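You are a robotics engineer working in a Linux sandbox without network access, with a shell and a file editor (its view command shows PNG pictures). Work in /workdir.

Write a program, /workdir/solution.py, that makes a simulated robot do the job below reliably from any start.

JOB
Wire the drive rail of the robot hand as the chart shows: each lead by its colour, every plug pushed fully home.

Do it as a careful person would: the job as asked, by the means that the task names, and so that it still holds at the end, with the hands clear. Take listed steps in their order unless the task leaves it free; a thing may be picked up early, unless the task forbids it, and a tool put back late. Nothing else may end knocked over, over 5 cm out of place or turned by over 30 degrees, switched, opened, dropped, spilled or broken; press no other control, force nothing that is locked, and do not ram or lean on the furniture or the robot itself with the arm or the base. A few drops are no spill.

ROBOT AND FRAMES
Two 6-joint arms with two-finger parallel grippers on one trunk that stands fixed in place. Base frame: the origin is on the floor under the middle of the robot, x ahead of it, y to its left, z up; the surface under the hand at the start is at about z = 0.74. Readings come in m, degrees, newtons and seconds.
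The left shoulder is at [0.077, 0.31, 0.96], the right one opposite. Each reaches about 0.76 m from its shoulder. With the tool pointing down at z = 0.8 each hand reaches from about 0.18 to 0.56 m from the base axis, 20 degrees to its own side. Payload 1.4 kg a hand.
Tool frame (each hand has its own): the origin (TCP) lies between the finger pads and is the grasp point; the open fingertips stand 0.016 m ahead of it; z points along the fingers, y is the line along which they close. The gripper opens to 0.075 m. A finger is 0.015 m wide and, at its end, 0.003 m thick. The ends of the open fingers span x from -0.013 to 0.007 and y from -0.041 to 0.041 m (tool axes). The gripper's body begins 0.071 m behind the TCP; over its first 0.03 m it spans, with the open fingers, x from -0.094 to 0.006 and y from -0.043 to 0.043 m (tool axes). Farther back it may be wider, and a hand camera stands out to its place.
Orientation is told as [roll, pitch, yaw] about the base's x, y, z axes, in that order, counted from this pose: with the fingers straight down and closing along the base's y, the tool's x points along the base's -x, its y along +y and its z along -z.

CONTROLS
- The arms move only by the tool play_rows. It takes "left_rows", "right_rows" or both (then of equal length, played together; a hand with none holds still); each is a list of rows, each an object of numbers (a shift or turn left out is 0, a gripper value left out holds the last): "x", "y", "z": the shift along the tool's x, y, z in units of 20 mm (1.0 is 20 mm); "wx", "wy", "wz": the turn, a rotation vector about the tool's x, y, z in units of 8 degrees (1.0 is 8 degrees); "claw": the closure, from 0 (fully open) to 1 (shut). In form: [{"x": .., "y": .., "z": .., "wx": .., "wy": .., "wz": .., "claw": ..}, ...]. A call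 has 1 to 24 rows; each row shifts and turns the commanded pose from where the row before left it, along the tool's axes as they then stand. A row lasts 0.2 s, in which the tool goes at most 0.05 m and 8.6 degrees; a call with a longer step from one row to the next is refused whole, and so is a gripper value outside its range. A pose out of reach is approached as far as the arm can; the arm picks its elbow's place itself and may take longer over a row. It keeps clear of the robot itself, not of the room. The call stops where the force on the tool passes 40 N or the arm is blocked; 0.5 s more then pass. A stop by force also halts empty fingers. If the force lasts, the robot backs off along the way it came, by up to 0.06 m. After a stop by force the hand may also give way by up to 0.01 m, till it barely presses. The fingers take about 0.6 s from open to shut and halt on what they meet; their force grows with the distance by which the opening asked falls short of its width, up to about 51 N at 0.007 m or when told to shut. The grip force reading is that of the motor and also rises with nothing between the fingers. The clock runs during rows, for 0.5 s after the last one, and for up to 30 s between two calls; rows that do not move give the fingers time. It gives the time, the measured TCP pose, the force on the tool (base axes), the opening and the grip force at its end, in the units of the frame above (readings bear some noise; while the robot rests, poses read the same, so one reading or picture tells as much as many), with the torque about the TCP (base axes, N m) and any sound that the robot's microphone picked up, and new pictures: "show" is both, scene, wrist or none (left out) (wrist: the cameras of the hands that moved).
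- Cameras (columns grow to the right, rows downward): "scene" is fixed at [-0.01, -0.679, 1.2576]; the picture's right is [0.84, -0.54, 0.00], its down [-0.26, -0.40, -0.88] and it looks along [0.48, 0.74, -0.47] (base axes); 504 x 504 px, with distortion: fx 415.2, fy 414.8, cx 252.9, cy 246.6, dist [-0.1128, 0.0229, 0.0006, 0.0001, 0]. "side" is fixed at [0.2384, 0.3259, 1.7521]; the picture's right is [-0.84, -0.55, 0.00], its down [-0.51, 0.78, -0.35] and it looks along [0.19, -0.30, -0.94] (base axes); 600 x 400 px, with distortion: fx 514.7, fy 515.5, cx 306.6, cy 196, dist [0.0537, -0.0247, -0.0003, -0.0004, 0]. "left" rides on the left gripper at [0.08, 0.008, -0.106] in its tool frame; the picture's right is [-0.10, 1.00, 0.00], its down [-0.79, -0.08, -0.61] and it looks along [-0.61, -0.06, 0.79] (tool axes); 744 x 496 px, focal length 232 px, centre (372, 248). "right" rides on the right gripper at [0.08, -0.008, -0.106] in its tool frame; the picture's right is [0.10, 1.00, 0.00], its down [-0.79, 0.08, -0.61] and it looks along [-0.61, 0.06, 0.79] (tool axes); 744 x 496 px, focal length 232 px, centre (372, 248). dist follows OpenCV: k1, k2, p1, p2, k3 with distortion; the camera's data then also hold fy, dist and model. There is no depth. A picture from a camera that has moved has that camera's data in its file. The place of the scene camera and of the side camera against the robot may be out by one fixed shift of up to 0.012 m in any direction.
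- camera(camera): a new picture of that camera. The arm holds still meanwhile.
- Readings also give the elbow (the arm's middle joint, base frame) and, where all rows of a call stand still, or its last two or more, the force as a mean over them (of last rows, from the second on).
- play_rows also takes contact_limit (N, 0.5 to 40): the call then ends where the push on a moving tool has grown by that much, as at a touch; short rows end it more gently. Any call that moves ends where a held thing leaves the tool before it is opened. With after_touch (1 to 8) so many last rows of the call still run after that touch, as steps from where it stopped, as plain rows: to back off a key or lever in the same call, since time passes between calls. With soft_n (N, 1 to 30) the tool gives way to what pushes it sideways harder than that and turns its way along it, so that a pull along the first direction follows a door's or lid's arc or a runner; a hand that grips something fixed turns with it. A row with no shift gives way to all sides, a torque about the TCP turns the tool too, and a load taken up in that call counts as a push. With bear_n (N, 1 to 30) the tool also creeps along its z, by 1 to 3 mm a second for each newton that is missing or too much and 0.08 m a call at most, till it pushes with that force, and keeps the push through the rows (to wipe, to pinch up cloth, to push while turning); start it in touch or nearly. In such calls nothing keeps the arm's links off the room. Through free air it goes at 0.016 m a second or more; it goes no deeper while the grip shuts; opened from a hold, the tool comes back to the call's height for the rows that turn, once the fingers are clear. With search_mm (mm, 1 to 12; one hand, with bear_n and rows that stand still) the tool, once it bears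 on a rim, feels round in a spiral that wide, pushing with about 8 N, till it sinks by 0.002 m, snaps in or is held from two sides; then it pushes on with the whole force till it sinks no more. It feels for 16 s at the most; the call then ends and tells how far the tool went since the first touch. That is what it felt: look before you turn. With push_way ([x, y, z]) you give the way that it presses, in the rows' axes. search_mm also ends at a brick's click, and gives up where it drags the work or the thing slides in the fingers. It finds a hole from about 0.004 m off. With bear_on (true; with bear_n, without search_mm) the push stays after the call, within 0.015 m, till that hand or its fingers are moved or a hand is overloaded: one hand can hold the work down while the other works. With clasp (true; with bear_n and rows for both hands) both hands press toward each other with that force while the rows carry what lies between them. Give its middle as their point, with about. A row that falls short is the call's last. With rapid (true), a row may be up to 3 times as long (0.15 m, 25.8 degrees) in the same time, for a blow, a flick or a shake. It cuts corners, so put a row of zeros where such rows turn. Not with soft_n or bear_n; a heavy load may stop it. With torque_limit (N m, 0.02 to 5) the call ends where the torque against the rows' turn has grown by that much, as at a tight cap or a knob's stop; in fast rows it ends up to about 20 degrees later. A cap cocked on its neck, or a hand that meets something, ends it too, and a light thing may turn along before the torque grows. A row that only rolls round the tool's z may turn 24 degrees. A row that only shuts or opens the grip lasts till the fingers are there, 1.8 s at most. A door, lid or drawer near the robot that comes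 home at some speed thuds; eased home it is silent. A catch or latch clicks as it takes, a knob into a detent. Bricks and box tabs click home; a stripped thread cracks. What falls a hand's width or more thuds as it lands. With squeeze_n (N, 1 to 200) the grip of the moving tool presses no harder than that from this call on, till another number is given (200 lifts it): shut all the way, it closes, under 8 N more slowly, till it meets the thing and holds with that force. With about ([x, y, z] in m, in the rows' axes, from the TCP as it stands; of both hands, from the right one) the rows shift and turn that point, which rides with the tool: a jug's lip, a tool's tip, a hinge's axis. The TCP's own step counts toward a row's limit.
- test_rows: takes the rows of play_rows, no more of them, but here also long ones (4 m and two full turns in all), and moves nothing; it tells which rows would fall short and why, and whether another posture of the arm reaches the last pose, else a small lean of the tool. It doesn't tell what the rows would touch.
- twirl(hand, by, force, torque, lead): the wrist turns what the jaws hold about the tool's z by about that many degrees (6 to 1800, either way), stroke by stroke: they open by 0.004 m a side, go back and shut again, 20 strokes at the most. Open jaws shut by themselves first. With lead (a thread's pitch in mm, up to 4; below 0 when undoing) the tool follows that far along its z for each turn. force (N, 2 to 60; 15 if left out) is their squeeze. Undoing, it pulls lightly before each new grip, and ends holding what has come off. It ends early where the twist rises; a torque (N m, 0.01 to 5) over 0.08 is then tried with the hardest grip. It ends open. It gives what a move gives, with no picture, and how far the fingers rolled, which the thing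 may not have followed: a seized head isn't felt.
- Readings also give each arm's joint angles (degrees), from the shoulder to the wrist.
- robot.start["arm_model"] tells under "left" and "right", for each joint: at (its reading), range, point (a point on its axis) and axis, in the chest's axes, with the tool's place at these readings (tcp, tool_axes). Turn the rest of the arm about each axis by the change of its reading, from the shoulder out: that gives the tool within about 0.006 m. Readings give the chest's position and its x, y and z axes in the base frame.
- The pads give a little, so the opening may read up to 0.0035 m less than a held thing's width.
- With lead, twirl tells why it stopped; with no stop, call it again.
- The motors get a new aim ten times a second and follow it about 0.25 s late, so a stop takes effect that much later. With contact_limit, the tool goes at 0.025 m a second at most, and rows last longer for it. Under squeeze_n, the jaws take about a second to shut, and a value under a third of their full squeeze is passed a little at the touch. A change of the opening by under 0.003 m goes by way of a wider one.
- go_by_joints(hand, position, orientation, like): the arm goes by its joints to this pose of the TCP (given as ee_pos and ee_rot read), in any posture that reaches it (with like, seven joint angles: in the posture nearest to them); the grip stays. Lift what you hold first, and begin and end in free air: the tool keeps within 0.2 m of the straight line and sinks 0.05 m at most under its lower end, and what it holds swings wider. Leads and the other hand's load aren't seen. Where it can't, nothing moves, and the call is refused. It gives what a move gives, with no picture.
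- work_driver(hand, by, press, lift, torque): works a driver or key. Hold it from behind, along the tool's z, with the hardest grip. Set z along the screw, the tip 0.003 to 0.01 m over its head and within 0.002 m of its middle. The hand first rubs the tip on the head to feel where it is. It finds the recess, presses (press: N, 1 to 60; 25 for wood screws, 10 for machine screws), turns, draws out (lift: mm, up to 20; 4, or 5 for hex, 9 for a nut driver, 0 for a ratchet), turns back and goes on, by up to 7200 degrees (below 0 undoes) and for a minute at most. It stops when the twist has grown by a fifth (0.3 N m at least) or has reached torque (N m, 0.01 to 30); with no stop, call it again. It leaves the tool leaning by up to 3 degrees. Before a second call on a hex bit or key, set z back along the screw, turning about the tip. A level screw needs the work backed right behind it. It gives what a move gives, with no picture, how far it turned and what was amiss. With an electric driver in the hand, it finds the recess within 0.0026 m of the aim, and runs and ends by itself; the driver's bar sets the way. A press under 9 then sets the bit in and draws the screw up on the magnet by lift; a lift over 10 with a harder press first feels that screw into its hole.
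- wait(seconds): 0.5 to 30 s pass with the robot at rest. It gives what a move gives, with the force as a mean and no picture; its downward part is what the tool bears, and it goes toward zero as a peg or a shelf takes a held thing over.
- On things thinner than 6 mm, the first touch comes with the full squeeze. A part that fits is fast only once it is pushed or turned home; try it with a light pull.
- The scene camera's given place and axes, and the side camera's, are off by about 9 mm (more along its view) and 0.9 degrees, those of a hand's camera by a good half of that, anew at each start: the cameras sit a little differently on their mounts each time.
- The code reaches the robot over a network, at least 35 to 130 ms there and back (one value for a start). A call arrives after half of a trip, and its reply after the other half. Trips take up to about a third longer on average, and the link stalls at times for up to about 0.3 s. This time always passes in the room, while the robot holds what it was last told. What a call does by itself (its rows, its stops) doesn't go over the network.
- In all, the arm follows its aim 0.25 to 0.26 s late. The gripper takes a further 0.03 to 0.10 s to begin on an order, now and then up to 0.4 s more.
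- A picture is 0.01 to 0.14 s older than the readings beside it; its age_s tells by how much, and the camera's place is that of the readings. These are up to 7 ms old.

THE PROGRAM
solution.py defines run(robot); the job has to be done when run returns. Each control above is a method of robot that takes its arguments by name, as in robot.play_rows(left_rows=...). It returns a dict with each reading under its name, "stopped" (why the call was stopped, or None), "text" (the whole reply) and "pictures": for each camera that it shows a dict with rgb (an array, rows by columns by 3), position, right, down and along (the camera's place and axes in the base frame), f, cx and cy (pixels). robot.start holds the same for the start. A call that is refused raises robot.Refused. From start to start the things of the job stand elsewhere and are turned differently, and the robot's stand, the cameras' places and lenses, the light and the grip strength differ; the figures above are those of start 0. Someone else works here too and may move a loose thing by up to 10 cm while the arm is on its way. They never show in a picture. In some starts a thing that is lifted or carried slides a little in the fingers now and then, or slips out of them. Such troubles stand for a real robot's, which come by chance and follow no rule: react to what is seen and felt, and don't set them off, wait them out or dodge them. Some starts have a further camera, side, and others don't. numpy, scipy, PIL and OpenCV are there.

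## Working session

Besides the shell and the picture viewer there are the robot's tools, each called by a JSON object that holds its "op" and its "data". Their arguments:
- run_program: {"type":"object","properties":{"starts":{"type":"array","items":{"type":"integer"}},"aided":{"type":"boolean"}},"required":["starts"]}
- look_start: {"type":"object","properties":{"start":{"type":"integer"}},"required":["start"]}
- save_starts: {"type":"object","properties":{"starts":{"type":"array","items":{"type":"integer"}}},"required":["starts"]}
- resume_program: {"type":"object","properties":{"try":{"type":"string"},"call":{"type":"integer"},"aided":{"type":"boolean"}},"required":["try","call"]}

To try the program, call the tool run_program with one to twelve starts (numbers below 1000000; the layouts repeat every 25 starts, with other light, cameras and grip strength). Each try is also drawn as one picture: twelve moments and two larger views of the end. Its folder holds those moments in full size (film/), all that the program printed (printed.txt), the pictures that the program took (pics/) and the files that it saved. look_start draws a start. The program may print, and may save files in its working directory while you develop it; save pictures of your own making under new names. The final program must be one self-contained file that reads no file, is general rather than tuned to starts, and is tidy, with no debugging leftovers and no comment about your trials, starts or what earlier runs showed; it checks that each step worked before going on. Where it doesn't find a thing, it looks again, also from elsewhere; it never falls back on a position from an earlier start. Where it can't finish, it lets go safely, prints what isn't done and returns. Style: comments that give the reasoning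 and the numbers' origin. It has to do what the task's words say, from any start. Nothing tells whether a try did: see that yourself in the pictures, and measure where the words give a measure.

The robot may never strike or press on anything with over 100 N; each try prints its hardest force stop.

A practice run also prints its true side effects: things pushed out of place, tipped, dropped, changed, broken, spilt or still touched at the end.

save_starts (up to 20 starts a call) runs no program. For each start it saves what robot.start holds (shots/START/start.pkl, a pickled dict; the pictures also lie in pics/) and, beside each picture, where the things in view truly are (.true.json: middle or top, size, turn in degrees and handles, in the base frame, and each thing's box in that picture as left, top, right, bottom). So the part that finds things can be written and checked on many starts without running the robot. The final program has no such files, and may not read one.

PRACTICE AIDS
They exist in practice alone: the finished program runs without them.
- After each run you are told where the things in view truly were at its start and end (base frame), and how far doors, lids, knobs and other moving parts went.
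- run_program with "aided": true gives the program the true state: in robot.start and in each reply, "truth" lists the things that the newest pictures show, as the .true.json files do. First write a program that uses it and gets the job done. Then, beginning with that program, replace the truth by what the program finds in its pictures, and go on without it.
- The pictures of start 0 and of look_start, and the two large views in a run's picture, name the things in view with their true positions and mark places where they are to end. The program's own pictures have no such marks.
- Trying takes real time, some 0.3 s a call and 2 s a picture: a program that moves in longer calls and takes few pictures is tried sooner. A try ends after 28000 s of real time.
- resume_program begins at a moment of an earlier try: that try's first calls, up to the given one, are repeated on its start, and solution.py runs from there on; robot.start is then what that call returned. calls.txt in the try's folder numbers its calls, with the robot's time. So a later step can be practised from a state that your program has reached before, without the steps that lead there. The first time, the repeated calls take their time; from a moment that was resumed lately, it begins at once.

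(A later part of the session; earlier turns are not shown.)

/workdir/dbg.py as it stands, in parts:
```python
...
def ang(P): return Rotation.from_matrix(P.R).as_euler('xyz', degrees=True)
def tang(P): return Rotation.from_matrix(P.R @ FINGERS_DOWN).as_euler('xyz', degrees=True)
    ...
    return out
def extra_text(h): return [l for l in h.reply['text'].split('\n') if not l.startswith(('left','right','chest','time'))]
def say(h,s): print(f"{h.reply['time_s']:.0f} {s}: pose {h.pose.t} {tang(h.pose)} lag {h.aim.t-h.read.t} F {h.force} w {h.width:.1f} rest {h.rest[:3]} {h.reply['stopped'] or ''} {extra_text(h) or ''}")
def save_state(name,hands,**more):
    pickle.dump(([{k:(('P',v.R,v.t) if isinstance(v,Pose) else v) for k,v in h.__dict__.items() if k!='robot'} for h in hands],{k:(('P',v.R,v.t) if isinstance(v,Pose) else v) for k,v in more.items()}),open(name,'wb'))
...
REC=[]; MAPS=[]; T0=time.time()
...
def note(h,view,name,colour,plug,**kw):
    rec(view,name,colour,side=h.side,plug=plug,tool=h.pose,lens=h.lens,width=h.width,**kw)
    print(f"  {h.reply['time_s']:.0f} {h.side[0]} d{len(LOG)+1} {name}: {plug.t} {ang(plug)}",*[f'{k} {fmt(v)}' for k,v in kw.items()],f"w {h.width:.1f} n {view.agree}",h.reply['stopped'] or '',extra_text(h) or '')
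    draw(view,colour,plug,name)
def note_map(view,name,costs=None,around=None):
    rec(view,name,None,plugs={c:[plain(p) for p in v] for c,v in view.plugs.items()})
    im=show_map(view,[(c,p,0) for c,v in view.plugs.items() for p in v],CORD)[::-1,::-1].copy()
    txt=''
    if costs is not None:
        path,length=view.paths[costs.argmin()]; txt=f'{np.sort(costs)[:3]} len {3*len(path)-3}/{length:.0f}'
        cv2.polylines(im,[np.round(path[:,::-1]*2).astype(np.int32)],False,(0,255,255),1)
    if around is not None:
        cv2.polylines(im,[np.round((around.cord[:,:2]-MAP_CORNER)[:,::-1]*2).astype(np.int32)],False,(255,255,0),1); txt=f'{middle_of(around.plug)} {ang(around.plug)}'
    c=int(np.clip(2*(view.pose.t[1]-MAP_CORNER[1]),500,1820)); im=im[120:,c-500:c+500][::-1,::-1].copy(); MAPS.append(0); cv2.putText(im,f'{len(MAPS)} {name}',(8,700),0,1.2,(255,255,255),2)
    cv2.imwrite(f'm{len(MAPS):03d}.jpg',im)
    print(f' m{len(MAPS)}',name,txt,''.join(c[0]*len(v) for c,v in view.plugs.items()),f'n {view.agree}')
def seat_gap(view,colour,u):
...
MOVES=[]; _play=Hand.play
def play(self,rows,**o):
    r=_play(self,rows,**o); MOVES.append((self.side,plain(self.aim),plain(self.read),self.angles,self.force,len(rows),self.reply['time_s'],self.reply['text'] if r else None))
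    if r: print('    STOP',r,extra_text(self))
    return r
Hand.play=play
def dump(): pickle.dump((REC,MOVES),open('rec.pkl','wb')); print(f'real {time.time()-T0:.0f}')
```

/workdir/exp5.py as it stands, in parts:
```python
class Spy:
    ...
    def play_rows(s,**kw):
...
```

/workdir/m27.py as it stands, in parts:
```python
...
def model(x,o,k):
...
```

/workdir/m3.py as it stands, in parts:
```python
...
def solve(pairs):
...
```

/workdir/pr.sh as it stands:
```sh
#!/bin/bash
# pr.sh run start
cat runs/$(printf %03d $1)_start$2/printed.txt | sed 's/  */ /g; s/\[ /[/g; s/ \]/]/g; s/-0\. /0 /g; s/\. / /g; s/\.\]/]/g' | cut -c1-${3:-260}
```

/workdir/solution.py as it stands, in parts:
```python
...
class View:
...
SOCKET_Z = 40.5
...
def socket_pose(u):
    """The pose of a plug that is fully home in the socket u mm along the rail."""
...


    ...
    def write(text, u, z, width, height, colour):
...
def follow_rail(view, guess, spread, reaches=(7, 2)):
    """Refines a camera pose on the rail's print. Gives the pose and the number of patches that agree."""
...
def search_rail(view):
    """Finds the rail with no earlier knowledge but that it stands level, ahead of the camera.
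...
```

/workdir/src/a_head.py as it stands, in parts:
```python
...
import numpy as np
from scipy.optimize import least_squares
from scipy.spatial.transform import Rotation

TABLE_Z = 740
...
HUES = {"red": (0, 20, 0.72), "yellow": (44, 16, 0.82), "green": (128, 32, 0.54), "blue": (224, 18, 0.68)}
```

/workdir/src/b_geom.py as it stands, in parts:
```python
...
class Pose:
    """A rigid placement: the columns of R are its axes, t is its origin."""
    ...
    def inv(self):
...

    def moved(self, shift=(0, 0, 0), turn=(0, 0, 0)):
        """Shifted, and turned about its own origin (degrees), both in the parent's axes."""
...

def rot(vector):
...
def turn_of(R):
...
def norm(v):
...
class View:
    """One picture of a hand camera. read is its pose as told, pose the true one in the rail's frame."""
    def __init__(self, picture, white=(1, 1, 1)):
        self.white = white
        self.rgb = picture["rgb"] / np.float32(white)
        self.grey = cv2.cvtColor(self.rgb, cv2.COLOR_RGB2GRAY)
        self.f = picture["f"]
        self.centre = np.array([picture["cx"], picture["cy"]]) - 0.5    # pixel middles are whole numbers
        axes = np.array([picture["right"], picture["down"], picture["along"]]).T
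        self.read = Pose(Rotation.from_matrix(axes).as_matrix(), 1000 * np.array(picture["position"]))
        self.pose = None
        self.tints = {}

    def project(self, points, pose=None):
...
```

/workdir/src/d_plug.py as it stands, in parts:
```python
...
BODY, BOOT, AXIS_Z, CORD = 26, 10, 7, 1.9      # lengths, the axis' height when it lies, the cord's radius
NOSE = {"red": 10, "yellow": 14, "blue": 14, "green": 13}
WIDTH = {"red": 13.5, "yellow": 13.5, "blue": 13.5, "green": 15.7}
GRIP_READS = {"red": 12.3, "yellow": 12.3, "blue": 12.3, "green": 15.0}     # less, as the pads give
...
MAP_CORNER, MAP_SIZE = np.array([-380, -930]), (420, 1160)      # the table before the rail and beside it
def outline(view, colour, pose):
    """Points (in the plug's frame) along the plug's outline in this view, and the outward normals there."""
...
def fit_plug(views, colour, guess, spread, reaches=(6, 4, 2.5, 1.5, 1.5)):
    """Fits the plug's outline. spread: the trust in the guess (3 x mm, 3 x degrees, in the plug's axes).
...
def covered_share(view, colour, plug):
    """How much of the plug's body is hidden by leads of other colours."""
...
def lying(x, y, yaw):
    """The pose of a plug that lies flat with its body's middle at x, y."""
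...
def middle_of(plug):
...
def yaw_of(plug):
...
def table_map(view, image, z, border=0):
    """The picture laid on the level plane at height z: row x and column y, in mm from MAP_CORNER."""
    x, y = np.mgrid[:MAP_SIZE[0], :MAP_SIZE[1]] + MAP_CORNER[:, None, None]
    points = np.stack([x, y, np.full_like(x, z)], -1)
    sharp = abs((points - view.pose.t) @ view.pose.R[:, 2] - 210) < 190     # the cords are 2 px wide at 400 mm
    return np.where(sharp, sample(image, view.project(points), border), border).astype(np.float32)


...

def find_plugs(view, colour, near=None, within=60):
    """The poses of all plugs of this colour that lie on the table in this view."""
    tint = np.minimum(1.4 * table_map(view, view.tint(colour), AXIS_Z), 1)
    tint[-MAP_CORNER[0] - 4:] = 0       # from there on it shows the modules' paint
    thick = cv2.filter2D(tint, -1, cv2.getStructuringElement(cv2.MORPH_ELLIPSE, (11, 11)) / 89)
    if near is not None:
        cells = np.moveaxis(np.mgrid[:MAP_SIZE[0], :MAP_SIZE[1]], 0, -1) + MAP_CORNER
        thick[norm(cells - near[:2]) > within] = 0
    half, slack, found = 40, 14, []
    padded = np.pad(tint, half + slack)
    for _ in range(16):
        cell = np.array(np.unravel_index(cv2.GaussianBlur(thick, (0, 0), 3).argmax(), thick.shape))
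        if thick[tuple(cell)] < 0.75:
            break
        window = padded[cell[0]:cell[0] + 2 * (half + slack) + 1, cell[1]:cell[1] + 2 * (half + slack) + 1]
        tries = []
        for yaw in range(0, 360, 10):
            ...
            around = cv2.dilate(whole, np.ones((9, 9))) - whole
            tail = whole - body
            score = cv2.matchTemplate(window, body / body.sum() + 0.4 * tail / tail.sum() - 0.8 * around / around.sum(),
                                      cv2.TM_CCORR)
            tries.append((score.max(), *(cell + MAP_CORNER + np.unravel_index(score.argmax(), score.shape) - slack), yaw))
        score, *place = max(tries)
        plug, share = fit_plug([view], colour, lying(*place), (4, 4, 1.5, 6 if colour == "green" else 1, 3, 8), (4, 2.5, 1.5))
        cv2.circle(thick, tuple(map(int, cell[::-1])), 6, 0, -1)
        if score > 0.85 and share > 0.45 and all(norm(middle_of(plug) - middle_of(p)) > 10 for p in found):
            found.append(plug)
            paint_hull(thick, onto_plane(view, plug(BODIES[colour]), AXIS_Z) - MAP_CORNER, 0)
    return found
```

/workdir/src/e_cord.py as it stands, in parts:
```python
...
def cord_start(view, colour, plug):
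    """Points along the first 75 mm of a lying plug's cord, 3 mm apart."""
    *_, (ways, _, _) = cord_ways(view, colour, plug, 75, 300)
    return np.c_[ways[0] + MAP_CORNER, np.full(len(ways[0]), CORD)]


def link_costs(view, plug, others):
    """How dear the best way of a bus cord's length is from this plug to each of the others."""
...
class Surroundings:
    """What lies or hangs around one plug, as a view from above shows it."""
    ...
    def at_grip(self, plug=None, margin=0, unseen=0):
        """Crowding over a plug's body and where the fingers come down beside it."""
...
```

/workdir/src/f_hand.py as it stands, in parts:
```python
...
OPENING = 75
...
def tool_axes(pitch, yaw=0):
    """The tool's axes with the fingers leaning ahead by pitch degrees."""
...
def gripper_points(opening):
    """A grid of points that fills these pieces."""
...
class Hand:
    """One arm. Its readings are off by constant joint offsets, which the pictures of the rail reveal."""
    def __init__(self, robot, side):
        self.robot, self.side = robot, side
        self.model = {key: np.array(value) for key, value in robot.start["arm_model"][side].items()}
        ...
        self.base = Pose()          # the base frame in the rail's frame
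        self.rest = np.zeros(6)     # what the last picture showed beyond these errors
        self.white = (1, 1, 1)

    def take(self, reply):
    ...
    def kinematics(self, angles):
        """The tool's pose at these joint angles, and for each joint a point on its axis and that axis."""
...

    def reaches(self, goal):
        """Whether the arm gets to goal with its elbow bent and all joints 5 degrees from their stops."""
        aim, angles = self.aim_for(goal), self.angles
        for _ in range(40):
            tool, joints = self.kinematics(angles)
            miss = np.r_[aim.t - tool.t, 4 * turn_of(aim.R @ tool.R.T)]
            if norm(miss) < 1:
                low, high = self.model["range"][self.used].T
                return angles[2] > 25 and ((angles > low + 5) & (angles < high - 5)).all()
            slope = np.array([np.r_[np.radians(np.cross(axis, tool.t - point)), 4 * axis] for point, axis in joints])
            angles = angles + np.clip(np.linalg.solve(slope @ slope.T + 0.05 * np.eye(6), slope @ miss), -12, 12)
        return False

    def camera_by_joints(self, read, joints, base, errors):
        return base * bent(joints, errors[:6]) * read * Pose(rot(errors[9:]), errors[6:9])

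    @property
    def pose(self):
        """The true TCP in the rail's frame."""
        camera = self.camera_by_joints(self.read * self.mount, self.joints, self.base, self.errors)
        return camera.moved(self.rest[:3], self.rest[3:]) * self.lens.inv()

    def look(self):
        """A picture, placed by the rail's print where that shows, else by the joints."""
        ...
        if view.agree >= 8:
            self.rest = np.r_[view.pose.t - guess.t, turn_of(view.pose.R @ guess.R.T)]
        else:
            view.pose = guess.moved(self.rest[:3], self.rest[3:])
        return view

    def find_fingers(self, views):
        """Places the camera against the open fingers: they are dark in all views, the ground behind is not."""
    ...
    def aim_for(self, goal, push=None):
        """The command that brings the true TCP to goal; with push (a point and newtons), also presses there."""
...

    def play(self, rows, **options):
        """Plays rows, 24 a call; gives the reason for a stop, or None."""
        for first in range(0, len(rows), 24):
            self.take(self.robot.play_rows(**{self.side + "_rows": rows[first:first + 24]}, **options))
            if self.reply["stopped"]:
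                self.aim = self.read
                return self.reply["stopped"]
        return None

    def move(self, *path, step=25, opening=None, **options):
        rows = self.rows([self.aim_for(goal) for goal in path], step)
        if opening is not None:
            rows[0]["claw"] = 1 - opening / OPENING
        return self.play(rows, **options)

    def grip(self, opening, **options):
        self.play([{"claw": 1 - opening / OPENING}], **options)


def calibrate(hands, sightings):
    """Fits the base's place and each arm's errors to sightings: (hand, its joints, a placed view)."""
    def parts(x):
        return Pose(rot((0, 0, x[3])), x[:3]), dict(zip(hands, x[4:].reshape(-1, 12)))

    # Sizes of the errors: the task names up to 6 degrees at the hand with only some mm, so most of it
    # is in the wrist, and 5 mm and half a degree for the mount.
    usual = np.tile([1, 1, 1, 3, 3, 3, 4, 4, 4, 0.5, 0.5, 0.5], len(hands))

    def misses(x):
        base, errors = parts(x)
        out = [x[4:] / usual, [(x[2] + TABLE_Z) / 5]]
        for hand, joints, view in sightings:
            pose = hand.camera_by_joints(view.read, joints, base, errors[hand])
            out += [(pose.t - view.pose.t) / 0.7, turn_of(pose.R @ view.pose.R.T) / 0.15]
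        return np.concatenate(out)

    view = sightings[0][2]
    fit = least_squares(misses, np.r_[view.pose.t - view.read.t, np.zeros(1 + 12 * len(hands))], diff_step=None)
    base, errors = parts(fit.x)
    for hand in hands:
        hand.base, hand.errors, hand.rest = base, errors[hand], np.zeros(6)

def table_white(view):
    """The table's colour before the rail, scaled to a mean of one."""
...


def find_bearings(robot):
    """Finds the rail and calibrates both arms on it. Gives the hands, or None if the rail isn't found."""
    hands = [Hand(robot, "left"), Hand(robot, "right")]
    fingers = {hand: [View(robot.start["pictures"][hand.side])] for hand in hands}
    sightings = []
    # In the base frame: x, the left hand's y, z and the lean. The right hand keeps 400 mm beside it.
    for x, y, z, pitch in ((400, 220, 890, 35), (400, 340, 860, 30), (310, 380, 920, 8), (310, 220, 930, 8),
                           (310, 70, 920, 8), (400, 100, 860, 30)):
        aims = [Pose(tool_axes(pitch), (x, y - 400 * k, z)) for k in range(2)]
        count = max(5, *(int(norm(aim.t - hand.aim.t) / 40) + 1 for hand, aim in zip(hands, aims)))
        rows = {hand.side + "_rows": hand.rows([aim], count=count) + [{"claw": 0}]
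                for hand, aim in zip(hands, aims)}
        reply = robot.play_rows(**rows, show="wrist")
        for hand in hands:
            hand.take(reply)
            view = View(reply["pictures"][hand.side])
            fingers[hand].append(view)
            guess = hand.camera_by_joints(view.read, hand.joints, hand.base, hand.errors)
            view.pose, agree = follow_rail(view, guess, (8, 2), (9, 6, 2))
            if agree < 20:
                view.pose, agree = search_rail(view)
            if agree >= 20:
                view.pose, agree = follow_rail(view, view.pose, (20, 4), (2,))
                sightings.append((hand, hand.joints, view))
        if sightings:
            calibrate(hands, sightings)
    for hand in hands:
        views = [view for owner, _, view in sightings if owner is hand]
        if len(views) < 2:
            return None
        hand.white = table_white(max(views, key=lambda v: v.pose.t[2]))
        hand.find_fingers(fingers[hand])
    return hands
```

```bash
cd /workdir && python - <<'E'
import re
s=open('src/f_hand.py').read()
s=s.replace('''        self.rest = np.zeros(6)     # what the last picture showed beyond these errors
''','''        self.rest = np.zeros(6)     # what the last picture showed beyond these errors
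        self.sightings = []         # joints, told and true camera pose of each good picture of the rail
''')
a=s.index('    def reaches(self, goal):'); b=s.index('    def camera_by_joints')
s=s[:a]+'''    def reaches(self, goal):
        """Whether the arm gets to goal with its elbow bent and all joints 5 degrees from their stops."""
        aim, angles = self.aim_for(goal), self.angles
        for _ in range(40):
            tool, joints = self.kinematics(angles)
            miss = np.r_[aim.t - tool.t, 4 * turn_of(aim.R @ tool.R.T)]
            if norm(miss) < 1:
                low, high = self.model["range"][self.used].T
                return angles[2] > 25 and ((angles > low + 5) & (angles < high - 5)).all()
            slope = np.array([np.r_[np.radians(np.cross(axis, tool.t - point)), 4 * axis] for point, axis in joints])
            angles = angles + np.clip(np.linalg.solve(slope @ slope.T + 0.05 * np.eye(6), slope @ miss), -12, 12)
        return False

    def clears_robot(self, goals):
        """Whether the arm keeps clear of the robot itself at these poses, and 8 mm nearer to the trunk."""
        aim = self.aim
        rows = self.rows([self.aim_for(goal.moved((x, 0, 0))) for goal in goals for x in (0, -8)], count=1)
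        self.aim = aim
        return "fall short" not in self.robot.test_rows(**{self.side + "_rows": rows})["text"]

'''+s[b:]
s=s.replace('''            self.rest = np.r_[view.pose.t - guess.t, turn_of(view.pose.R @ guess.R.T)]
''','''            self.rest = np.r_[view.pose.t - guess.t, turn_of(view.pose.R @ guess.R.T)]
            if view.agree >= 20:
                self.sightings.append((self.joints, view.read, view.pose))
''')
a=s.index('    def play(self'); b=s.index('def table_white')
s=s[:a]+'''    def play(self, rows, **options):
        """Plays rows, 24 a call. Gives False if they were stopped or fell short."""
        for first in range(0, len(rows), 24):
            self.take(self.robot.play_rows(**{self.side + "_rows": rows[first:first + 24]}, **options))
            if self.reply["stopped"] or "out of reach" in self.reply["text"]:
                self.aim = self.read        # the robot has then set its command to where the hand is
                return False
        return True

    def move(self, *path, step=25, opening=None, **options):
        rows = self.rows([self.aim_for(goal) for goal in path], step)
        if opening is not None:
            rows[0]["claw"] = 1 - opening / OPENING
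        return self.play(rows, **options)

    def grip(self, opening, **options):
        self.play([{"claw": 1 - opening / OPENING}], **options)


def calibrate(hands):
    """Fits the base's place and each arm's errors to the pictures of the rail and of the fingers."""
    def parts(x):
        return Pose(rot((0, 0, x[3])), x[:3]), x[4:].reshape(-1, 12)

    # Sizes of the errors: the task names up to 6 degrees at the hand with only some mm, so most of it
    # is in the wrist, and 5 mm and half a degree for the mount.
    usual = np.tile([1, 1, 1, 3, 3, 3, 4, 4, 4, 0.5, 0.5, 0.5], len(hands))

    def misses(x):
        base, all_errors = parts(x)
        out = [x[4:] / usual, [(x[2] + TABLE_Z) / 5]]
        for hand, errors in zip(hands, all_errors):
            for joints, read, seen in hand.sightings[:8] + hand.sightings[8:][-24:]:
                pose = hand.camera_by_joints(read, joints, base, errors)
                out += [(pose.t - seen.t) / 0.7, turn_of(pose.R @ seen.R.T) / 0.15]
            if hand.lens is not hand.mount:
                mount = hand.mount * Pose(rot(errors[9:]), errors[6:9])
                out.append((mount.inv()((0, 0, 10)) - hand.lens.inv()((0, 0, 10))) / 0.6)
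        return np.concatenate(out)

    x = np.r_[hands[0].base.t, turn_of(hands[0].base.R)[2], *(hand.errors for hand in hands)]
    for _ in range(3):
        miss = misses(x)
        slope = np.array([(misses(x + step) - miss) / 0.01 for step in 0.01 * np.eye(len(x))]).T
        x -= np.linalg.lstsq(slope, miss, rcond=None)[0]
    base, all_errors = parts(x)
    for hand, errors in zip(hands, all_errors):
        hand.base, hand.errors, hand.rest = base, errors, np.zeros(6)


'''+s[b:]
a=s.index('def find_bearings')
s=s[:a]+'''def find_bearings(robot):
    """Finds the rail and calibrates both arms on it. Gives the hands, or None if the rail isn't found."""
    hands = [Hand(robot, "left"), Hand(robot, "right")]
    views = {hand: [View(robot.start["pictures"][hand.side])] for hand in hands}
    # In the base frame: x, the left hand's y, z, lean and yaw. The right hand keeps 400 mm beside it.
    for x, y, z, pitch, yaw in ((400, 220, 890, 35, 0), (400, 340, 860, 30, 0), (310, 380, 920, 8, 0),
                                (330, 300, 900, 15, -35), (310, 220, 930, 8, 0), (330, 140, 900, 15, 35),
                                (310, 70, 920, 8, 0), (400, 100, 860, 30, 0)):
        aims = [Pose(tool_axes(pitch, yaw), (x, y - 400 * k, z)) for k in range(2)]
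        count = max(6, *(int(norm(aim.t - hand.aim.t) / 40) + 1 for hand, aim in zip(hands, aims)))
        rows = {hand.side + "_rows": hand.rows([aim], count=count) + [{"claw": 0}]
                for hand, aim in zip(hands, aims)}
        reply = robot.play_rows(**rows, show="wrist")
        for hand in hands:
            hand.take(reply)
            if reply["stopped"] or f"{hand.side} hand out of reach" in reply["text"]:
                hand.aim = hand.read
            view = View(reply["pictures"][hand.side])
            guess = hand.camera_by_joints(view.read, hand.joints, hand.base, hand.errors)
            view.pose, view.agree = follow_rail(view, guess, (8, 2), (9, 6, 2))
            if view.agree < 15 and not yaw:
                view.pose, view.agree = search_rail(view)
            say(f"cal {hand.side} {view.agree}", extra_text(hand))  #D
            if view.agree >= 15:
                view.pose, view.agree = follow_rail(view, view.pose, (20, 4), (2,))
                hand.sightings.append((hand.joints, view.read, view.pose))
            views[hand].append(view)
        if any(hand.sightings for hand in hands):
            calibrate(hands)
    if min(len(hand.sightings) for hand in hands) < 2:
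        return None
    for hand in hands:
        hand.white = table_white(max((v for v in views[hand] if v.agree >= 15), key=lambda v: v.pose.t[2]))
        hand.find_fingers(views[hand])
    calibrate(hands)
    return hands
'''
open('src/f_hand.py','w').write(s)
s=open('src/b_geom.py').read()
s=s.replace("        self.pose = None\n","        self.pose, self.agree = None, 0     # agree: how many patches of the rail's print confirm the pose\n").replace("        self.white = white\n","        self.white = white  #D\n")
open('src/b_geom.py','w').write(s)
s=open('src/a_head.py').read().replace("from scipy.optimize import least_squares\n","")
open('src/a_head.py','w').write(s)
s=open('src/d_plug.py').read()
s=s.replace("[:, 2] - 210) < 190     # the cords are 2 px wide at 400 mm","[:, 2] - 245) < 225     # a cord is under 2 px wide beyond 470 mm")
s=s.replace("        if score > 0.85 and share > 0.45 and all(","        whole = view.inside(view.project(plug([(0, 0, 0), (-BODY - BOOT - 4, 0, 0)])), 5).all()\n        if whole and score > 0.85 and share > 0.45 and all(")
s=s.replace("def find_plugs(view, colour, near=None, within=60):","def find_plugs(view, colour):")
s=s.replace('''    if near is not None:
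        cells = np.moveaxis(np.mgrid[:MAP_SIZE[0], :MAP_SIZE[1]], 0, -1) + MAP_CORNER
        thick[norm(cells - near[:2]) > within] = 0
''','')
open('src/d_plug.py','w').write(s)
s=open('src/e_cord.py').read()
s=s.replace('first 75 mm of','first 105 mm of').replace('plug, 75, 300)','plug, 105, 300)')
open('src/e_cord.py','w').write(s)
E
cat > src/g_job.py <<'E'

# ---------------------------------------------------------------- the job

# The chart: each lead's colour and its two sockets, in mm along the rail from the supply's.
LEADS = [("red", 0, 216), ("yellow", 78, 254), ("blue", 151, 292),
         ("green", 330, 387), ("green", 427, 481), ("green", 521, 575), ("green", 615, 669)]
PITCH = 35          # at this lean the fingers' sloping fronts clear the modules when a plug is home
HEEL = np.array([6, 0, 16])     # the fingers' lowest corner when they lean ahead
HOVER = (0, 0, 45)  # from where the hand takes a last look before it comes down
TRAVEL_Z = 110      # the empty hand's way, over all cords
CARRY_Z = 66        # a carried plug's way, over seated plugs (48 mm) with room for the arm's sag
CROWDED = 0.015     # a cord across a grip's box fills a tenth of it
LINKED = 40         # a cord seen all the way costs under 0, one hidden for 100 mm about this much


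def tool_on(place, pitch, height):
    """The tool with its heel height mm over a point of the table, heading along the x axis of place."""
    axes = tool_axes(pitch, yaw_of(place))
    return Pose(axes, np.r_[place.t[:2], height] - axes @ HEEL)


def grasp_pose(plug, pitch=PITCH, turn=0):
    """The heel is 7 mm behind the body's middle and 5.5 mm below its axis."""
    heel = plug * Pose(rot((0, 0, turn)), (-BODY / 2, 0, 0)) * Pose(t=(-7, 0, 0))
    return tool_on(heel, pitch, max(heel.t[2] - 5.5, 1.5))


def lift_off(tool, plug):
    """The tool's way up with a plug. It goes backward too, so that the nose lifts no other cord."""
    back = -plug.R[:, 0] * [1, 1, 0]
    return [tool.moved(12 * back + (0, 0, 8)), tool.moved(20 * back + (0, 0, CARRY_Z - plug.t[2]))]


def route(plug, u):
    """The poses that a hand must reach to take this plug to socket u and press it in."""
    grasp, home = grasp_pose(plug), grasp_pose(socket_pose(u))
    return [grasp.moved(HOVER), grasp, *lift_off(grasp, plug), home.moved((-40, 0, 25)), home.moved((10, 0, 0))]


def u_of(plug):
    return -middle_of(plug)[1]


def nearest(plugs, plug, within):
    """The one of plugs that is this plug, seen again; None if none lies within so many mm."""
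    gaps = [norm((middle_of(p) - middle_of(plug))[:2]) for p in plugs]
    return plugs[np.argmin(gaps)] if plugs and min(gaps) < within else None


class Wiring:
    def __init__(self, hands):
        self.hands = hands
        self.out = list(hands)      # the hands that aren't parked
        self.seated = set()         # the sockets that hold their plug
        self.loose = {}             # for each colour the plugs on the table at the last survey, from the left

    # ------------------------------------------------------------ getting about

    def travel(self, hand, goal, opening=None):
        """Takes the empty hand to goal, over the cords. Gives whether it got there."""
        if hand not in self.out:
            self.out.append(hand)
        hand.rest = np.zeros(6)     # that held for the last posture only
        for _ in range(3):
            path = [p.moved((0, 0, TRAVEL_Z - p.t[2])) for p in (hand.pose, goal) if p.t[2] < TRAVEL_Z - 15]
            if goal.t[2] >= TRAVEL_Z - 15:
                there = hand.move(*path, goal, step=35, opening=opening)
            else:
                there = hand.move(*path, step=35, opening=opening) and hand.move(goal)
            if there and norm(hand.pose.t - goal.t) < 10:       # friction leaves up to 6 mm
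                return True
            say("    travel off", hand.pose.t - goal.t)  #D
            hand.aim = hand.read
        return False

    def park(self, but=None):
        for hand in [hand for hand in self.out if hand is not but]:
            self.travel(hand, hand.base * Pose(tool_axes(20), (320, 430 if hand.side == "left" else -430, 900)))
            self.out.remove(hand)

    def hand_for(self, *goals):
        """The hand on the side of these poses, or the other if only that one reaches them all; else None.

        The hand that isn't needed is parked.
        """
        side = np.mean([self.hands[0].base.inv()(goal.t)[1] for goal in goals])
        side += sum(50 if hand.side == "left" else -50 for hand in self.out)
        for hand in self.hands if side > 0 else self.hands[::-1]:
            if all(hand.reaches(goal) for goal in goals):
                self.park(but=hand)
                if hand.clears_robot(goals):
                    return hand
        return None

    def fits(self, tool, opening):
        """Whether the hand there is clear of the modules, the stop button on top of them, and seated plugs."""
        x, y, z = tool(gripper_points(opening)).T
        hit = (x > -3) & (y < 45) & (y > -740) & (z < np.where(abs(y + 78) < 30, 116, 86))
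        for u in self.seated:
            hit |= (x > -38) & (abs(y + u) < 9) & (abs(z - SOCKET_Z) < 9)
        return not hit.any()

    # ------------------------------------------------------------ looking

    def look_from(self, u, cameras):
        """A picture from the first of these camera places (x, z, the tool's lean) that a hand reaches."""
        for shift in np.sign(330 - u) * np.arange(0, 500, 50):     # if out of reach, from nearer the middle
            for x, z, pitch in cameras:
                axes = tool_axes(pitch)
                goal = Pose(axes, [x, -u - shift, z] - axes @ self.hands[0].mount.t)
                hand = self.fits(goal, OPENING) and self.hand_for(goal)
                if hand:
                    self.travel(hand, goal, OPENING)
                    return hand.look()
        raise Stuck("no hand reaches a place to look from")

    def look_down(self, x, u, height, pitches):
        """A picture from above with the loose plugs in it; x is in the middle of what the fingers don't hide."""
        # That part runs from 9 degrees behind the tool's z to the fingertips, 31 degrees ahead of it.
        view = self.look_from(u, [(x - height * np.tan(np.radians([pitch - 9, pitch + 31])).mean(), height, pitch)
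                                  for pitch in pitches])
        taken = [view.project(middle_of(socket_pose(u))) for u in self.seated]
        view.plugs = {colour: [p for p in find_plugs(view, colour)
                               if all(norm(view.project(middle_of(p)) - uv) > 8 for uv in taken)] for colour in HUES}
        return view

    def overview(self, u, x=-145):
        """From 290 mm up the picture takes in the table from the rail to its edge."""
        return self.look_down(x, u, 290, (12, 20))

    def close_view(self, plug):
        x, y, _ = plug((-BODY - BOOT, 0, 0))
        return self.look_down(min(x, -60), -y, 230, (5, 15, 25))

    def survey(self, shift=(0, 0)):
        """Notes all loose plugs, each from the picture that shows it most nearly from above."""
        calibrate(self.hands)
        places = np.array([40, 330, 620]) + shift[1]
        found = []
        for u in places if self.hands[0] in self.out else places[::-1]:
            view = self.overview(u, shift[0] - 145)
            note_map(view, "survey")  #D
            found += [(abs(plug.t[1] - view.pose.t[1]), colour, plug, view)
                      for colour, plugs in view.plugs.items() for plug in plugs]
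        self.loose = {colour: [] for colour in HUES}
        for aside, colour, plug, view in sorted(found, key=lambda f: f[0]):
            if (aside < 230 or not 0 < u_of(plug) < 660) and not nearest(self.loose[colour], plug, 14):
                plug.view = view
                self.loose[colour] = sorted(self.loose[colour] + [plug], key=u_of)

    def find_partner(self, colour, u, v):
        """The other end of the lead in socket u, which belongs in socket v; None if it isn't made out."""
        claims = []
        middle = (u + v) / 2
        for x, shift in ((-135, 0), (-160, 70), (-160, -70), (-90, 0), (-210, 0), (-145, 200), (-145, -200)):
            view = self.overview(middle + shift, x)
            plugs = view.plugs[colour] + [socket_pose(v)] * (v in self.seated)
            if colour != "green" or not plugs:
                note_map(view, "partner")  #D
                if plugs:
                    return min(plugs, key=lambda p: abs(p.t[1] - view.pose.t[1]))
                continue
            # All bus leads look alike, so the cord is followed. Where cords touch, one picture may not settle it.
            costs = link_costs(view, socket_pose(u), plugs)
            note_map(view, "partner", costs)  #D
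            best, second = np.sort(np.r_[costs, LINKED + 10])[:2]
            if costs.min() < LINKED:
                plug = plugs[costs.argmin()]
                claims.append((plug, second - best))
                if sum(lead if nearest([other], plug, 12) else -lead for other, lead in claims) > 18:
                    return plug
        return None

    # ------------------------------------------------------------ one plug

    def come_down(self, hand, tool):
        """The last 10 mm of the way down are aimed by what the hand was off before them."""
        above = tool.moved((0, 0, 10))
        return hand.move(above, step=12) and hand.move(tool.moved(0.7 * (above.t - hand.pose.t)), step=5)

    def pick(self, hand, colour, plug, pitch=PITCH, turn=0):
        """Grips the plug. Gives its pose in the tool's frame, or None with the fingers open again."""
        opening = WIDTH[colour] + 9
        if not self.travel(hand, grasp_pose(plug, pitch, turn).moved(HOVER), opening):
            return None
        view = hand.look()
        seen, share = fit_plug([view], colour, plug, (2.5, 3, 1, 2, 1, 3))
        note(hand, view, "hover", colour, seen, share=share, moved=seen.t - plug.t)  #D
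        if share < 0.4 or not self.come_down(hand, grasp_pose(seen, pitch, turn)):
            return None
        hand.grip(0)
        view, tool = hand.look(), hand.pose
        # The jaws centre the plug and square it up. A small tilt in a fit is noise: it lies flat then.
        heading = seen.R[:, 0] * [1, 1, abs(seen.R[2, 0]) > 0.07]
        side = tool.R[:, 1] * (-1 if turn else 1)
        up = np.cross(heading, side)
        up /= norm(up)
        guess = Pose(np.c_[np.cross(side, up), side, up], tool(tool.inv()(seen.t) * [1, 0, 1]))
        seen, share = fit_plug([view], colour, guess, (1, 0.05, 0.7, 0.1, 0.3, 0.1), (4, 2.5, 1.5, 1.5))
        covered = covered_share(view, colour, seen)
        note(hand, view, "shut", colour, seen, share=share, heel=tool(HEEL)[2], covered=covered, held=tool.inv() * seen)  #D
        if abs(hand.width - GRIP_READS[colour]) < 1 and share > 0.4 and covered < 0.05:
            return tool.inv() * seen
        self.let_go(hand, opening)
        return None

    def carry(self, hand, colour, *legs):
        """Follows each leg of poses; False if the plug left the fingers or its cord holds the hand back."""
        for leg in legs:
            there = hand.move(*leg, step=16) and norm(hand.pose.t - leg[-1].t) < 18
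            say("    carry", hand.pose.t - leg[-1].t, f"w {hand.width:.1f}", extra_text(hand))  #D
            if not there or hand.width < GRIP_READS[colour] - 1.5:
                return False
        return True

    def held_now(self, hand, colour, held):
        """The plug's pose in the tool after a new look, as it may have slid between the fingers."""
        view = hand.look()
        plug = hand.pose * held
        seen, share = fit_plug([view], colour, plug, (2, 0.3, 3, 0.3, 3, 0.3), (8, 5, 3, 2, 1.5, 1.5))
        points = outline(view, colour, plug)[0]
        shift = norm(view.project(seen(points)) - view.project(plug(points))).mean()
        note(hand, view, "standoff", colour, plug, share=share, px=shift, slid=plug.inv()(middle_of(seen)) + [13, 0, 0], da=ang(plug.inv() * seen), covered=covered_share(view, colour, seen))  #D
        return hand.pose.inv() * seen if share > 0.55 and shift > 2 else held

    def press(self, hand, colour, held, u, *steps, trim=0):
        """Steps: where the plug's tip is to be against socket u, and the push there. Gives whether it snapped."""
        socket = socket_pose(u)
        aims = [hand.aim_for(socket.moved(np.add(tip, trim) - (NOSE[colour], 0, 0)) * held.inv(),
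                             (socket(tip), (force, 0, 0))) for tip, force in steps]
        hand.play(hand.rows(aims, 4 if max(abs(force) for _, force in steps) <= 10 else 8) + [{}])
        return "snap" in hand.reply["text"]

    def insert(self, hand, colour, held, u):
        """Puts the held plug, which waits before socket u, fully home. Gives whether it snapped in."""
        socket, nose = socket_pose(u), NOSE[colour]

        def tool_at(tip):
            return socket.moved(np.subtract(tip, (nose, 0, 0))) * held.inv()

        def tip():
            return (hand.pose * held)((nose, 0, 0)) - socket.t

        def press(*steps):
            snap = self.press(hand, colour, held, u, *steps, trim=trim)
            log.append(f"F{steps[-1][1]} {tip()}{'S' * snap}")  #D
            return snap

        log = []  #D
        for y, z in ((0, 0), (0, 0), (0, -1.3), (0, 1.3), (1.3, 0), (-1.3, 0), (0, -2.6), (0, 2.6)):
            # The joints' friction makes the hand trail by a steady amount as long as it keeps going ahead.
            trim = np.zeros(3)
            for x in (-9, -5, -2):
                hand.move(tool_at(trim + (x, y, z)), step=4)
                trim += 0.75 * ((x, y, z) - tip())
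            log.append(f"{tip()}")  #D
            snapped = press(((2.5, y, z), 0), ((3.5, y, z), 5), ((5, y, z), 10))
            if tip()[0] > 4.3:
                break
            say("    miss", *log); log = []  #D
            press((tip(), 0))
            hand.move(tool_at((-13, y, z)), step=8)
            if hand.width < GRIP_READS[colour] - 1.5:
                return False
            held = self.held_now(hand, colour, held)
        else:
            return False
        for force in (16, 21, 26, 31, 35):
            depth, y, z = tip()
            last = snapped
            snapped |= press(((min(depth + 2, nose + 1), y, z), force))
            if last and force > 20:
                break
        press((tip() - trim, 0))
        say("    in" if snapped else "    NOSNAP", *log)  #D
        if not snapped:
            note(hand, hand.look(), "home", colour, hand.pose * held, tip=tip())  #D
            self.pull_out(hand, colour, held, u)
        return snapped

    def pull_out(self, hand, colour, held, u):
        """Draws the held plug straight out of socket u, no harder than needed."""
        socket = socket_pose(u)
        for force in (6, 12, 18, 24, 30):
            depth, y, z = (hand.pose * held)((NOSE[colour], 0, 0)) - socket.t
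            if depth < 0:
                break
            self.press(hand, colour, held, u, ((depth - 8, y, z), -force))
        hand.move(socket.moved((-NOSE[colour] - 13, 0, 0)) * held.inv(), step=8)

    def let_go(self, hand, opening):
        hand.grip(opening)
        back = hand.pose.R[:, 2] * [-1, -1, 0]
        hand.move(hand.pose.moved(10 * back + (0, 0, 25)), hand.pose.moved(35 * back + (0, 0, 55)), step=15)

    def lay_down(self, hand, colour, tool):
        """Takes the plug, if the hand still has it, over the cords and down to where the tool has this pose."""
        if hand.width > GRIP_READS[colour] - 3:
            here = hand.pose
            high = max(here.t[2], tool.t[2] + CARRY_Z - AXIS_Z)
            if hand.move(*(p.moved((0, 0, high - p.t[2])) for p in (here, tool)), step=16):
                self.come_down(hand, tool.moved((0, 0, 0.5)))
        self.let_go(hand, WIDTH[colour] + 8)

    def plug_in(self, hand, colour, plug, u):
        """One try at taking a free plug to socket u. If that fails, the plug is laid down again."""
        held = self.pick(hand, colour, plug)
        if held is None:
            return False
        # The plug comes down close to the front, inside of all cords.
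        start = hand.pose
        over, before = (socket_pose(u).moved((-NOSE[colour] - 13, 0, z)) * held.inv() for z in (CARRY_Z - SOCKET_Z, 0))
        if (self.carry(hand, colour, lift_off(start, start * held), [over.moved((-12, 0, 0))], [over, before])
                and self.insert(hand, colour, self.held_now(hand, colour, held), u)):
            self.seated.add(u)
            self.let_go(hand, WIDTH[colour] + 8)
        else:
            self.lay_down(hand, colour, start)
        return u in self.seated

    def turn_round(self, around, u):
        """Moves a free plug that no hand reaches at the lean for the sockets, with more upright fingers."""
        colour, plug = around.colour, around.plug
        yaw = np.clip(np.clip(yaw_of(plug), -20, 20), yaw_of(plug) - 100, yaw_of(plug) + 100)
        # The cord is stiff, so the plug stays best where it would swing to round a point of the cord.
        swung = Pose(rot((0, 0, yaw)), plug((-70, 0, 0)))((70 - BODY / 2, 0, 0))
        places = [lying(x, swung[1] + y, yaw) for x in range(-200, -49, 10) for y in range(-90, 91, 10)]
        places.sort(key=lambda p: (60 * around.at_grip(p, 6, 0.05) + norm(middle_of(p) - swung) / 50
                                   + abs(u_of(p) - u) / 200))
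        for pitch, turn in ((25, 0), (12, 0), (0, 0), (0, 180)):
            grasp = grasp_pose(plug, pitch, turn)
            way = [grasp.moved(HOVER), grasp, *lift_off(grasp, plug)]
            if not (self.fits(grasp, WIDTH[colour] + 9) and self.hand_for(*way)):
                continue
            for place in places[:60]:
                goal = grasp_pose(place, pitch, turn)
                good = abs(yaw) > 20 or self.fits(grasp_pose(place), 25) and self.hand_for(*route(place, u))
                hand = good and self.fits(goal, 25) and self.hand_for(*way, goal.moved((0, 0, 60)), goal)
                if hand:
                    say(f"  turn {pitch} {turn} to {middle_of(place)} {yaw:.0f}")  #D
                    held = self.pick(hand, colour, plug, pitch, turn)
                    if held:
                        self.carry(hand, colour, lift_off(hand.pose, hand.pose * held))
                        self.lay_down(hand, colour, goal)
                    return True
        return False

    def draw_out(self, around, u):
        """Pinches the plug's own cord and draws the plug back from under or between the other leads."""
        plug, cord = around.plug, around.cord
        pinches = []
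        for k in range(4, 26, 2):
            along = cord[k - 2] - cord[k + 2]
            place = Pose(rot((0, 0, np.degrees(np.arctan2(along[1], along[0])))), cord[k])
            crowding = around.crowding(place, -8, 12, 10, 1)
            # Upright fingers can hold the cord either way round, but then need more room before them.
            for pitch, turn, extra in ((20, 0, 0), (35, 0, 0.3), (0, 0, 1), (0, 180, 1)):
                if pitch or k > 6:
                    pinches.append((60 * crowding + k / 10 + extra, place, pitch, turn))
        for _, place, pitch, turn in sorted(pinches, key=lambda p: p[0]):
            pinch = tool_on(place.moved(turn=(0, 0, turn)), pitch, -1.5)     # the tips must be on the table
            if not (self.fits(pinch, 14) and self.hand_for(pinch.moved(HOVER), pinch)):
                continue
            # The plug trails after the pinch, so a way straight back leaves it pointing at the rail.
            drags = []
            for heading in yaw_of(plug) + np.arange(-60, 61, 15):
                for length in (35, 50, 65, 80, 100):
                    way = rot((0, 0, heading)) @ [-length, 0, 0]
                    end = lying(*(middle_of(plug) + way)[:2], (heading + yaw_of(plug)) / 2)
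                    swept = around.crowding(Pose(rot((0, 0, heading)), place.t), -length - 8, 0, 8)
                    if -215 < middle_of(end)[0] < -55:
                        drags.append((60 * around.at_grip(end, 6, 0.05) + 30 * swept + length / 70 + abs(heading) / 60
                                      + abs(heading - yaw_of(plug)) / 100 + abs(u_of(end) - u) / 300, *way))
            for _, *way in sorted(drags)[:15]:
                goal = pinch.moved(way)
                hand = self.fits(goal, 14) and self.hand_for(pinch.moved(HOVER), pinch, goal)
                if hand and self.travel(hand, pinch.moved(HOVER), 14):
                    hand.look()
                    if self.come_down(hand, pinch):
                        hand.grip(0)
                        note(hand, hand.look(), "pinch", around.colour, plug, way=np.array(way), heel=hand.pose(HEEL), pitch=tang(pinch))  #D
                        if hand.width > 1:
                            hand.move(pinch.moved((0, 0, 5)), goal.moved((0, 0, 5)), goal.moved((0, 0, 3)), step=8)
                    self.let_go(hand, 14)
                    return True
        return False

    def seat(self, colour, plug, u, failures):
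        """Gets this plug into socket u, or else makes it easier to take. Gives whether it is in."""
        view = self.close_view(plug)
        plug = nearest(view.plugs[colour], plug, 14)
        if plug is None:
            note_map(view, "gone")  #D
            return False
        around = Surroundings(view, colour, plug)
        hand = self.fits(grasp_pose(plug), WIDTH[colour] + 9) and self.hand_for(*route(plug, u))
        note_map(view, f"{colour} {u} crowd {around.at_grip():.3f} {hand and hand.side}", around=around)  #D
        # Every third try goes the other way, in case the pictures mislead.
        free = (around.at_grip() < CROWDED) != (failures % 3 == 2)
        if not free and self.draw_out(around, u):
            return False
        if hand:
            return self.plug_in(hand, colour, plug, u)
        if not self.turn_round(around, u):
            self.draw_out(around, u)
        return False

    def unplug(self, colour, plug, u):
        """Takes a plug out of socket u. Gives the hand that then holds it and its pose in the tool, or None."""
        self.seated.discard(u)
        hand = self.hand_for(*route(plug, u))
        held = hand and self.pick(hand, colour, plug)
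        if not held:
            return None
        self.pull_out(hand, colour, held, u)
        return hand, held

    # ------------------------------------------------------------ the leads

    def plugs_for(self, lead, todo):
        """The loose plugs meant for a lead that isn't begun. Bus leads are taken from the row's ends."""
        plugs = self.loose[lead[0]]
        pairs = [other for other in todo if other[0] == "green"]
        if lead[0] != "green":
            return plugs[:2]
        return plugs[:2] if lead is pairs[0] else plugs[:-3:-1] if lead is pairs[-1] else []

    def next_lead(self, todo):
        """The lead whose plugs lie free and whose cord, once wired, will hang over the fewest loose plugs."""
        def cost(lead):
            colour, left, right = lead
            if {left, right} & self.seated:
                return -1
            own, inset = self.plugs_for(lead, todo), 0.2 * (right - left)
            sweep = np.float32([(0, left - 15), (0, right + 15), (-110, right + 20 - inset), (-170, right - 2 * inset),
                                (-170, left + 2 * inset), (-110, left - 20 + inset)])
            inside = [cv2.pointPolygonTest(sweep, (middle_of(p)[0], u_of(p)), True)
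                      for plugs in self.loose.values() for p in plugs if p not in own]
            crowded = sum(Surroundings(p.view, colour, p).at_grip() > CROWDED for p in own)
            return np.clip(0.5 + np.array(inside) / 30, 0, 1).sum() + 0.8 * crowded + 5 * (2 - len(own))

        say("  plan", *[f"{lead[1]}:{cost(lead):.1f}" for lead in todo])  #D
        return min(todo, key=cost)

    def first_move(self, lead, todo):
        """The plug to begin with and its socket. Left goes to left, so that the cord isn't twisted."""
        colour, left, right = lead
        plugs = self.plugs_for(lead, todo)
        if not plugs:
            return None, left
        if colour == "green":
            view = plugs[0].view
            others = [p for p in view.plugs[colour] if p is not plugs[0]]
            if others and (costs := link_costs(view, plugs[0], others)).min() < LINKED:
                plugs = [plugs[0], others[costs.argmin()]]
            if others: say("  pair", np.sort(costs)[:3])  #D
        a, b = min(plugs, key=u_of), max(plugs, key=u_of)
        # The shorter way first, as it drags the other plug less; but not across that other plug.
        moves = [(abs(u_of(a) - left) + 500 * (left > u_of(b) - 25), a, left),
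                 (abs(u_of(b) - right) + 500 * (right < u_of(a) + 25), b, right)]
        return min(moves, key=lambda move: move[0])[1:]

    def wire(self, lead, todo):
        colour, left, right = lead
        failures = 0
        while not {left, right} <= self.seated and failures < 9:
            if left in self.seated or right in self.seated:
                done, u = (left, right) if left in self.seated else (right, left)
                plug = self.find_partner(colour, done, u)
            else:
                if failures:
                    self.survey(((0, 0), (40, 80), (-40, -80))[(failures - 1) % 3])
                plug, u = self.first_move(lead, todo)
            failures = 0 if plug and self.seat(colour, plug, u, failures) else failures + (1 if plug else 3)
        if colour == "green" and {left, right} <= self.seated:
            other = self.find_partner(colour, left, right)
            say("  PAIR", "unsure" if other is None else "ok" if other.t[0] == 0 else "WRONG")  #D

    def check_seats(self):
        """Looks at each seated plug from above, where its back end stands out against the table."""
        for middle in (40, 200, 380, 590):
            view = self.look_from(middle, [(x, 220, pitch) for x in (-80, -100, -120, -160) for pitch in (15, 22)])
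            view.plugs = {}; note_map(view, "end")  #D
            say("  seats", *[f"{v}: {seat_gap(view, c, v)}" for c, *us in LEADS for v in us if abs(v - middle) < 120])  #D

    def wire_all(self):
        for _ in range(2):
            todo = [lead for lead in LEADS if not set(lead[1:]) <= self.seated]
            while todo:
                self.survey()
                lead = self.next_lead(todo)
                say("==", lead)  #D
                self.wire(lead, todo)
                todo.remove(lead)
        self.check_seats()
        self.park()


class Stuck(Exception):
    pass


def run(robot):
    hands = find_bearings(robot)
    wiring = Wiring(hands)
    try:  #D
        wiring.wire_all()
    finally:  #D
        dump(wiring)  #D
E
python - <<'E'
s=open('/workdir/dbg.py').read()
s=s.replace("def extra_text(h): return [l for l in h.reply['text'].split('\\n') if not l.startswith(('left','right','chest','time'))]","def extra_text(h): return ' | '.join(l[:110] for l in h.reply['text'].split('\\n') if not l.startswith(('left_','right_','chest','time','stops so far')))")
a=s.index('def say(h,s)'); b=s.index('def save_state')
s=s[:a]+'''TXT=[]
def say(*a):
    t=' '.join(map(str,a)); TXT.append(t); open('log.txt','a').write(t+'\\n')
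'''+s[b:]
s=s.replace('''    print(f"  {h.reply''','''    say(f"  {h.reply''').replace("h.reply['stopped'] or '',extra_text(h) or '')","extra_text(h))").replace("    print(f' m{len","    say(f' m{len")
s=s.replace("self.reply['text'] if r else None","None if r else self.reply['text']").replace("    if r: print('    STOP',r,extra_text(self))","    if not r: say('    STOP',self.side,self.pose.t,extra_text(self))")
a=s.index('def dump()')
s=s[:a]+'''def dump(w):
    pickle.dump((REC,MOVES),open('rec.pkl','wb')); n=lambda k:sum(k in t for t in TXT)
    print(f'seated {len(w.seated)} real {time.time()-T0:.0f}',*[f'{k.strip()}={n(k)}' for k in ('miss','NOSNAP','STOP','pinch:','  turn','gone','WRONG','unsure') if n(k)])
'''
open('/workdir/dbg.py','w').write(s)
E
sed -i 's/printed.txt/log.txt/' pr.sh; ./build.sh dbg.py; python -c "import solution"; python -m pyflakes solution.py 2>&1 | head
```

```text
python3.13: No module named pyflakes
```

```bash
cd /workdir && cat > undef.py <<'E'
import ast,sys,builtins
src=open(sys.argv[1]).read(); t=ast.parse(src); d=set(dir(builtins)); used={}
for n in ast.walk(t):
    if isinstance(n,(ast.FunctionDef,ast.ClassDef)): d.add(n.name)
    elif isinstance(n,ast.arg): d.add(n.arg)
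    elif isinstance(n,ast.alias): d.add((n.asname or n.name).split('.')[0])
    elif isinstance(n,ast.ExceptHandler) and n.name: d.add(n.name)
    elif isinstance(n,ast.Name):
        if isinstance(n.ctx,ast.Load): used[n.id]=n.lineno
        else: d.add(n.id)
print('undefined',{k:v for k,v in used.items() if k not in d})
E
python undef.py solution.py
```

```text
undefined {}
```

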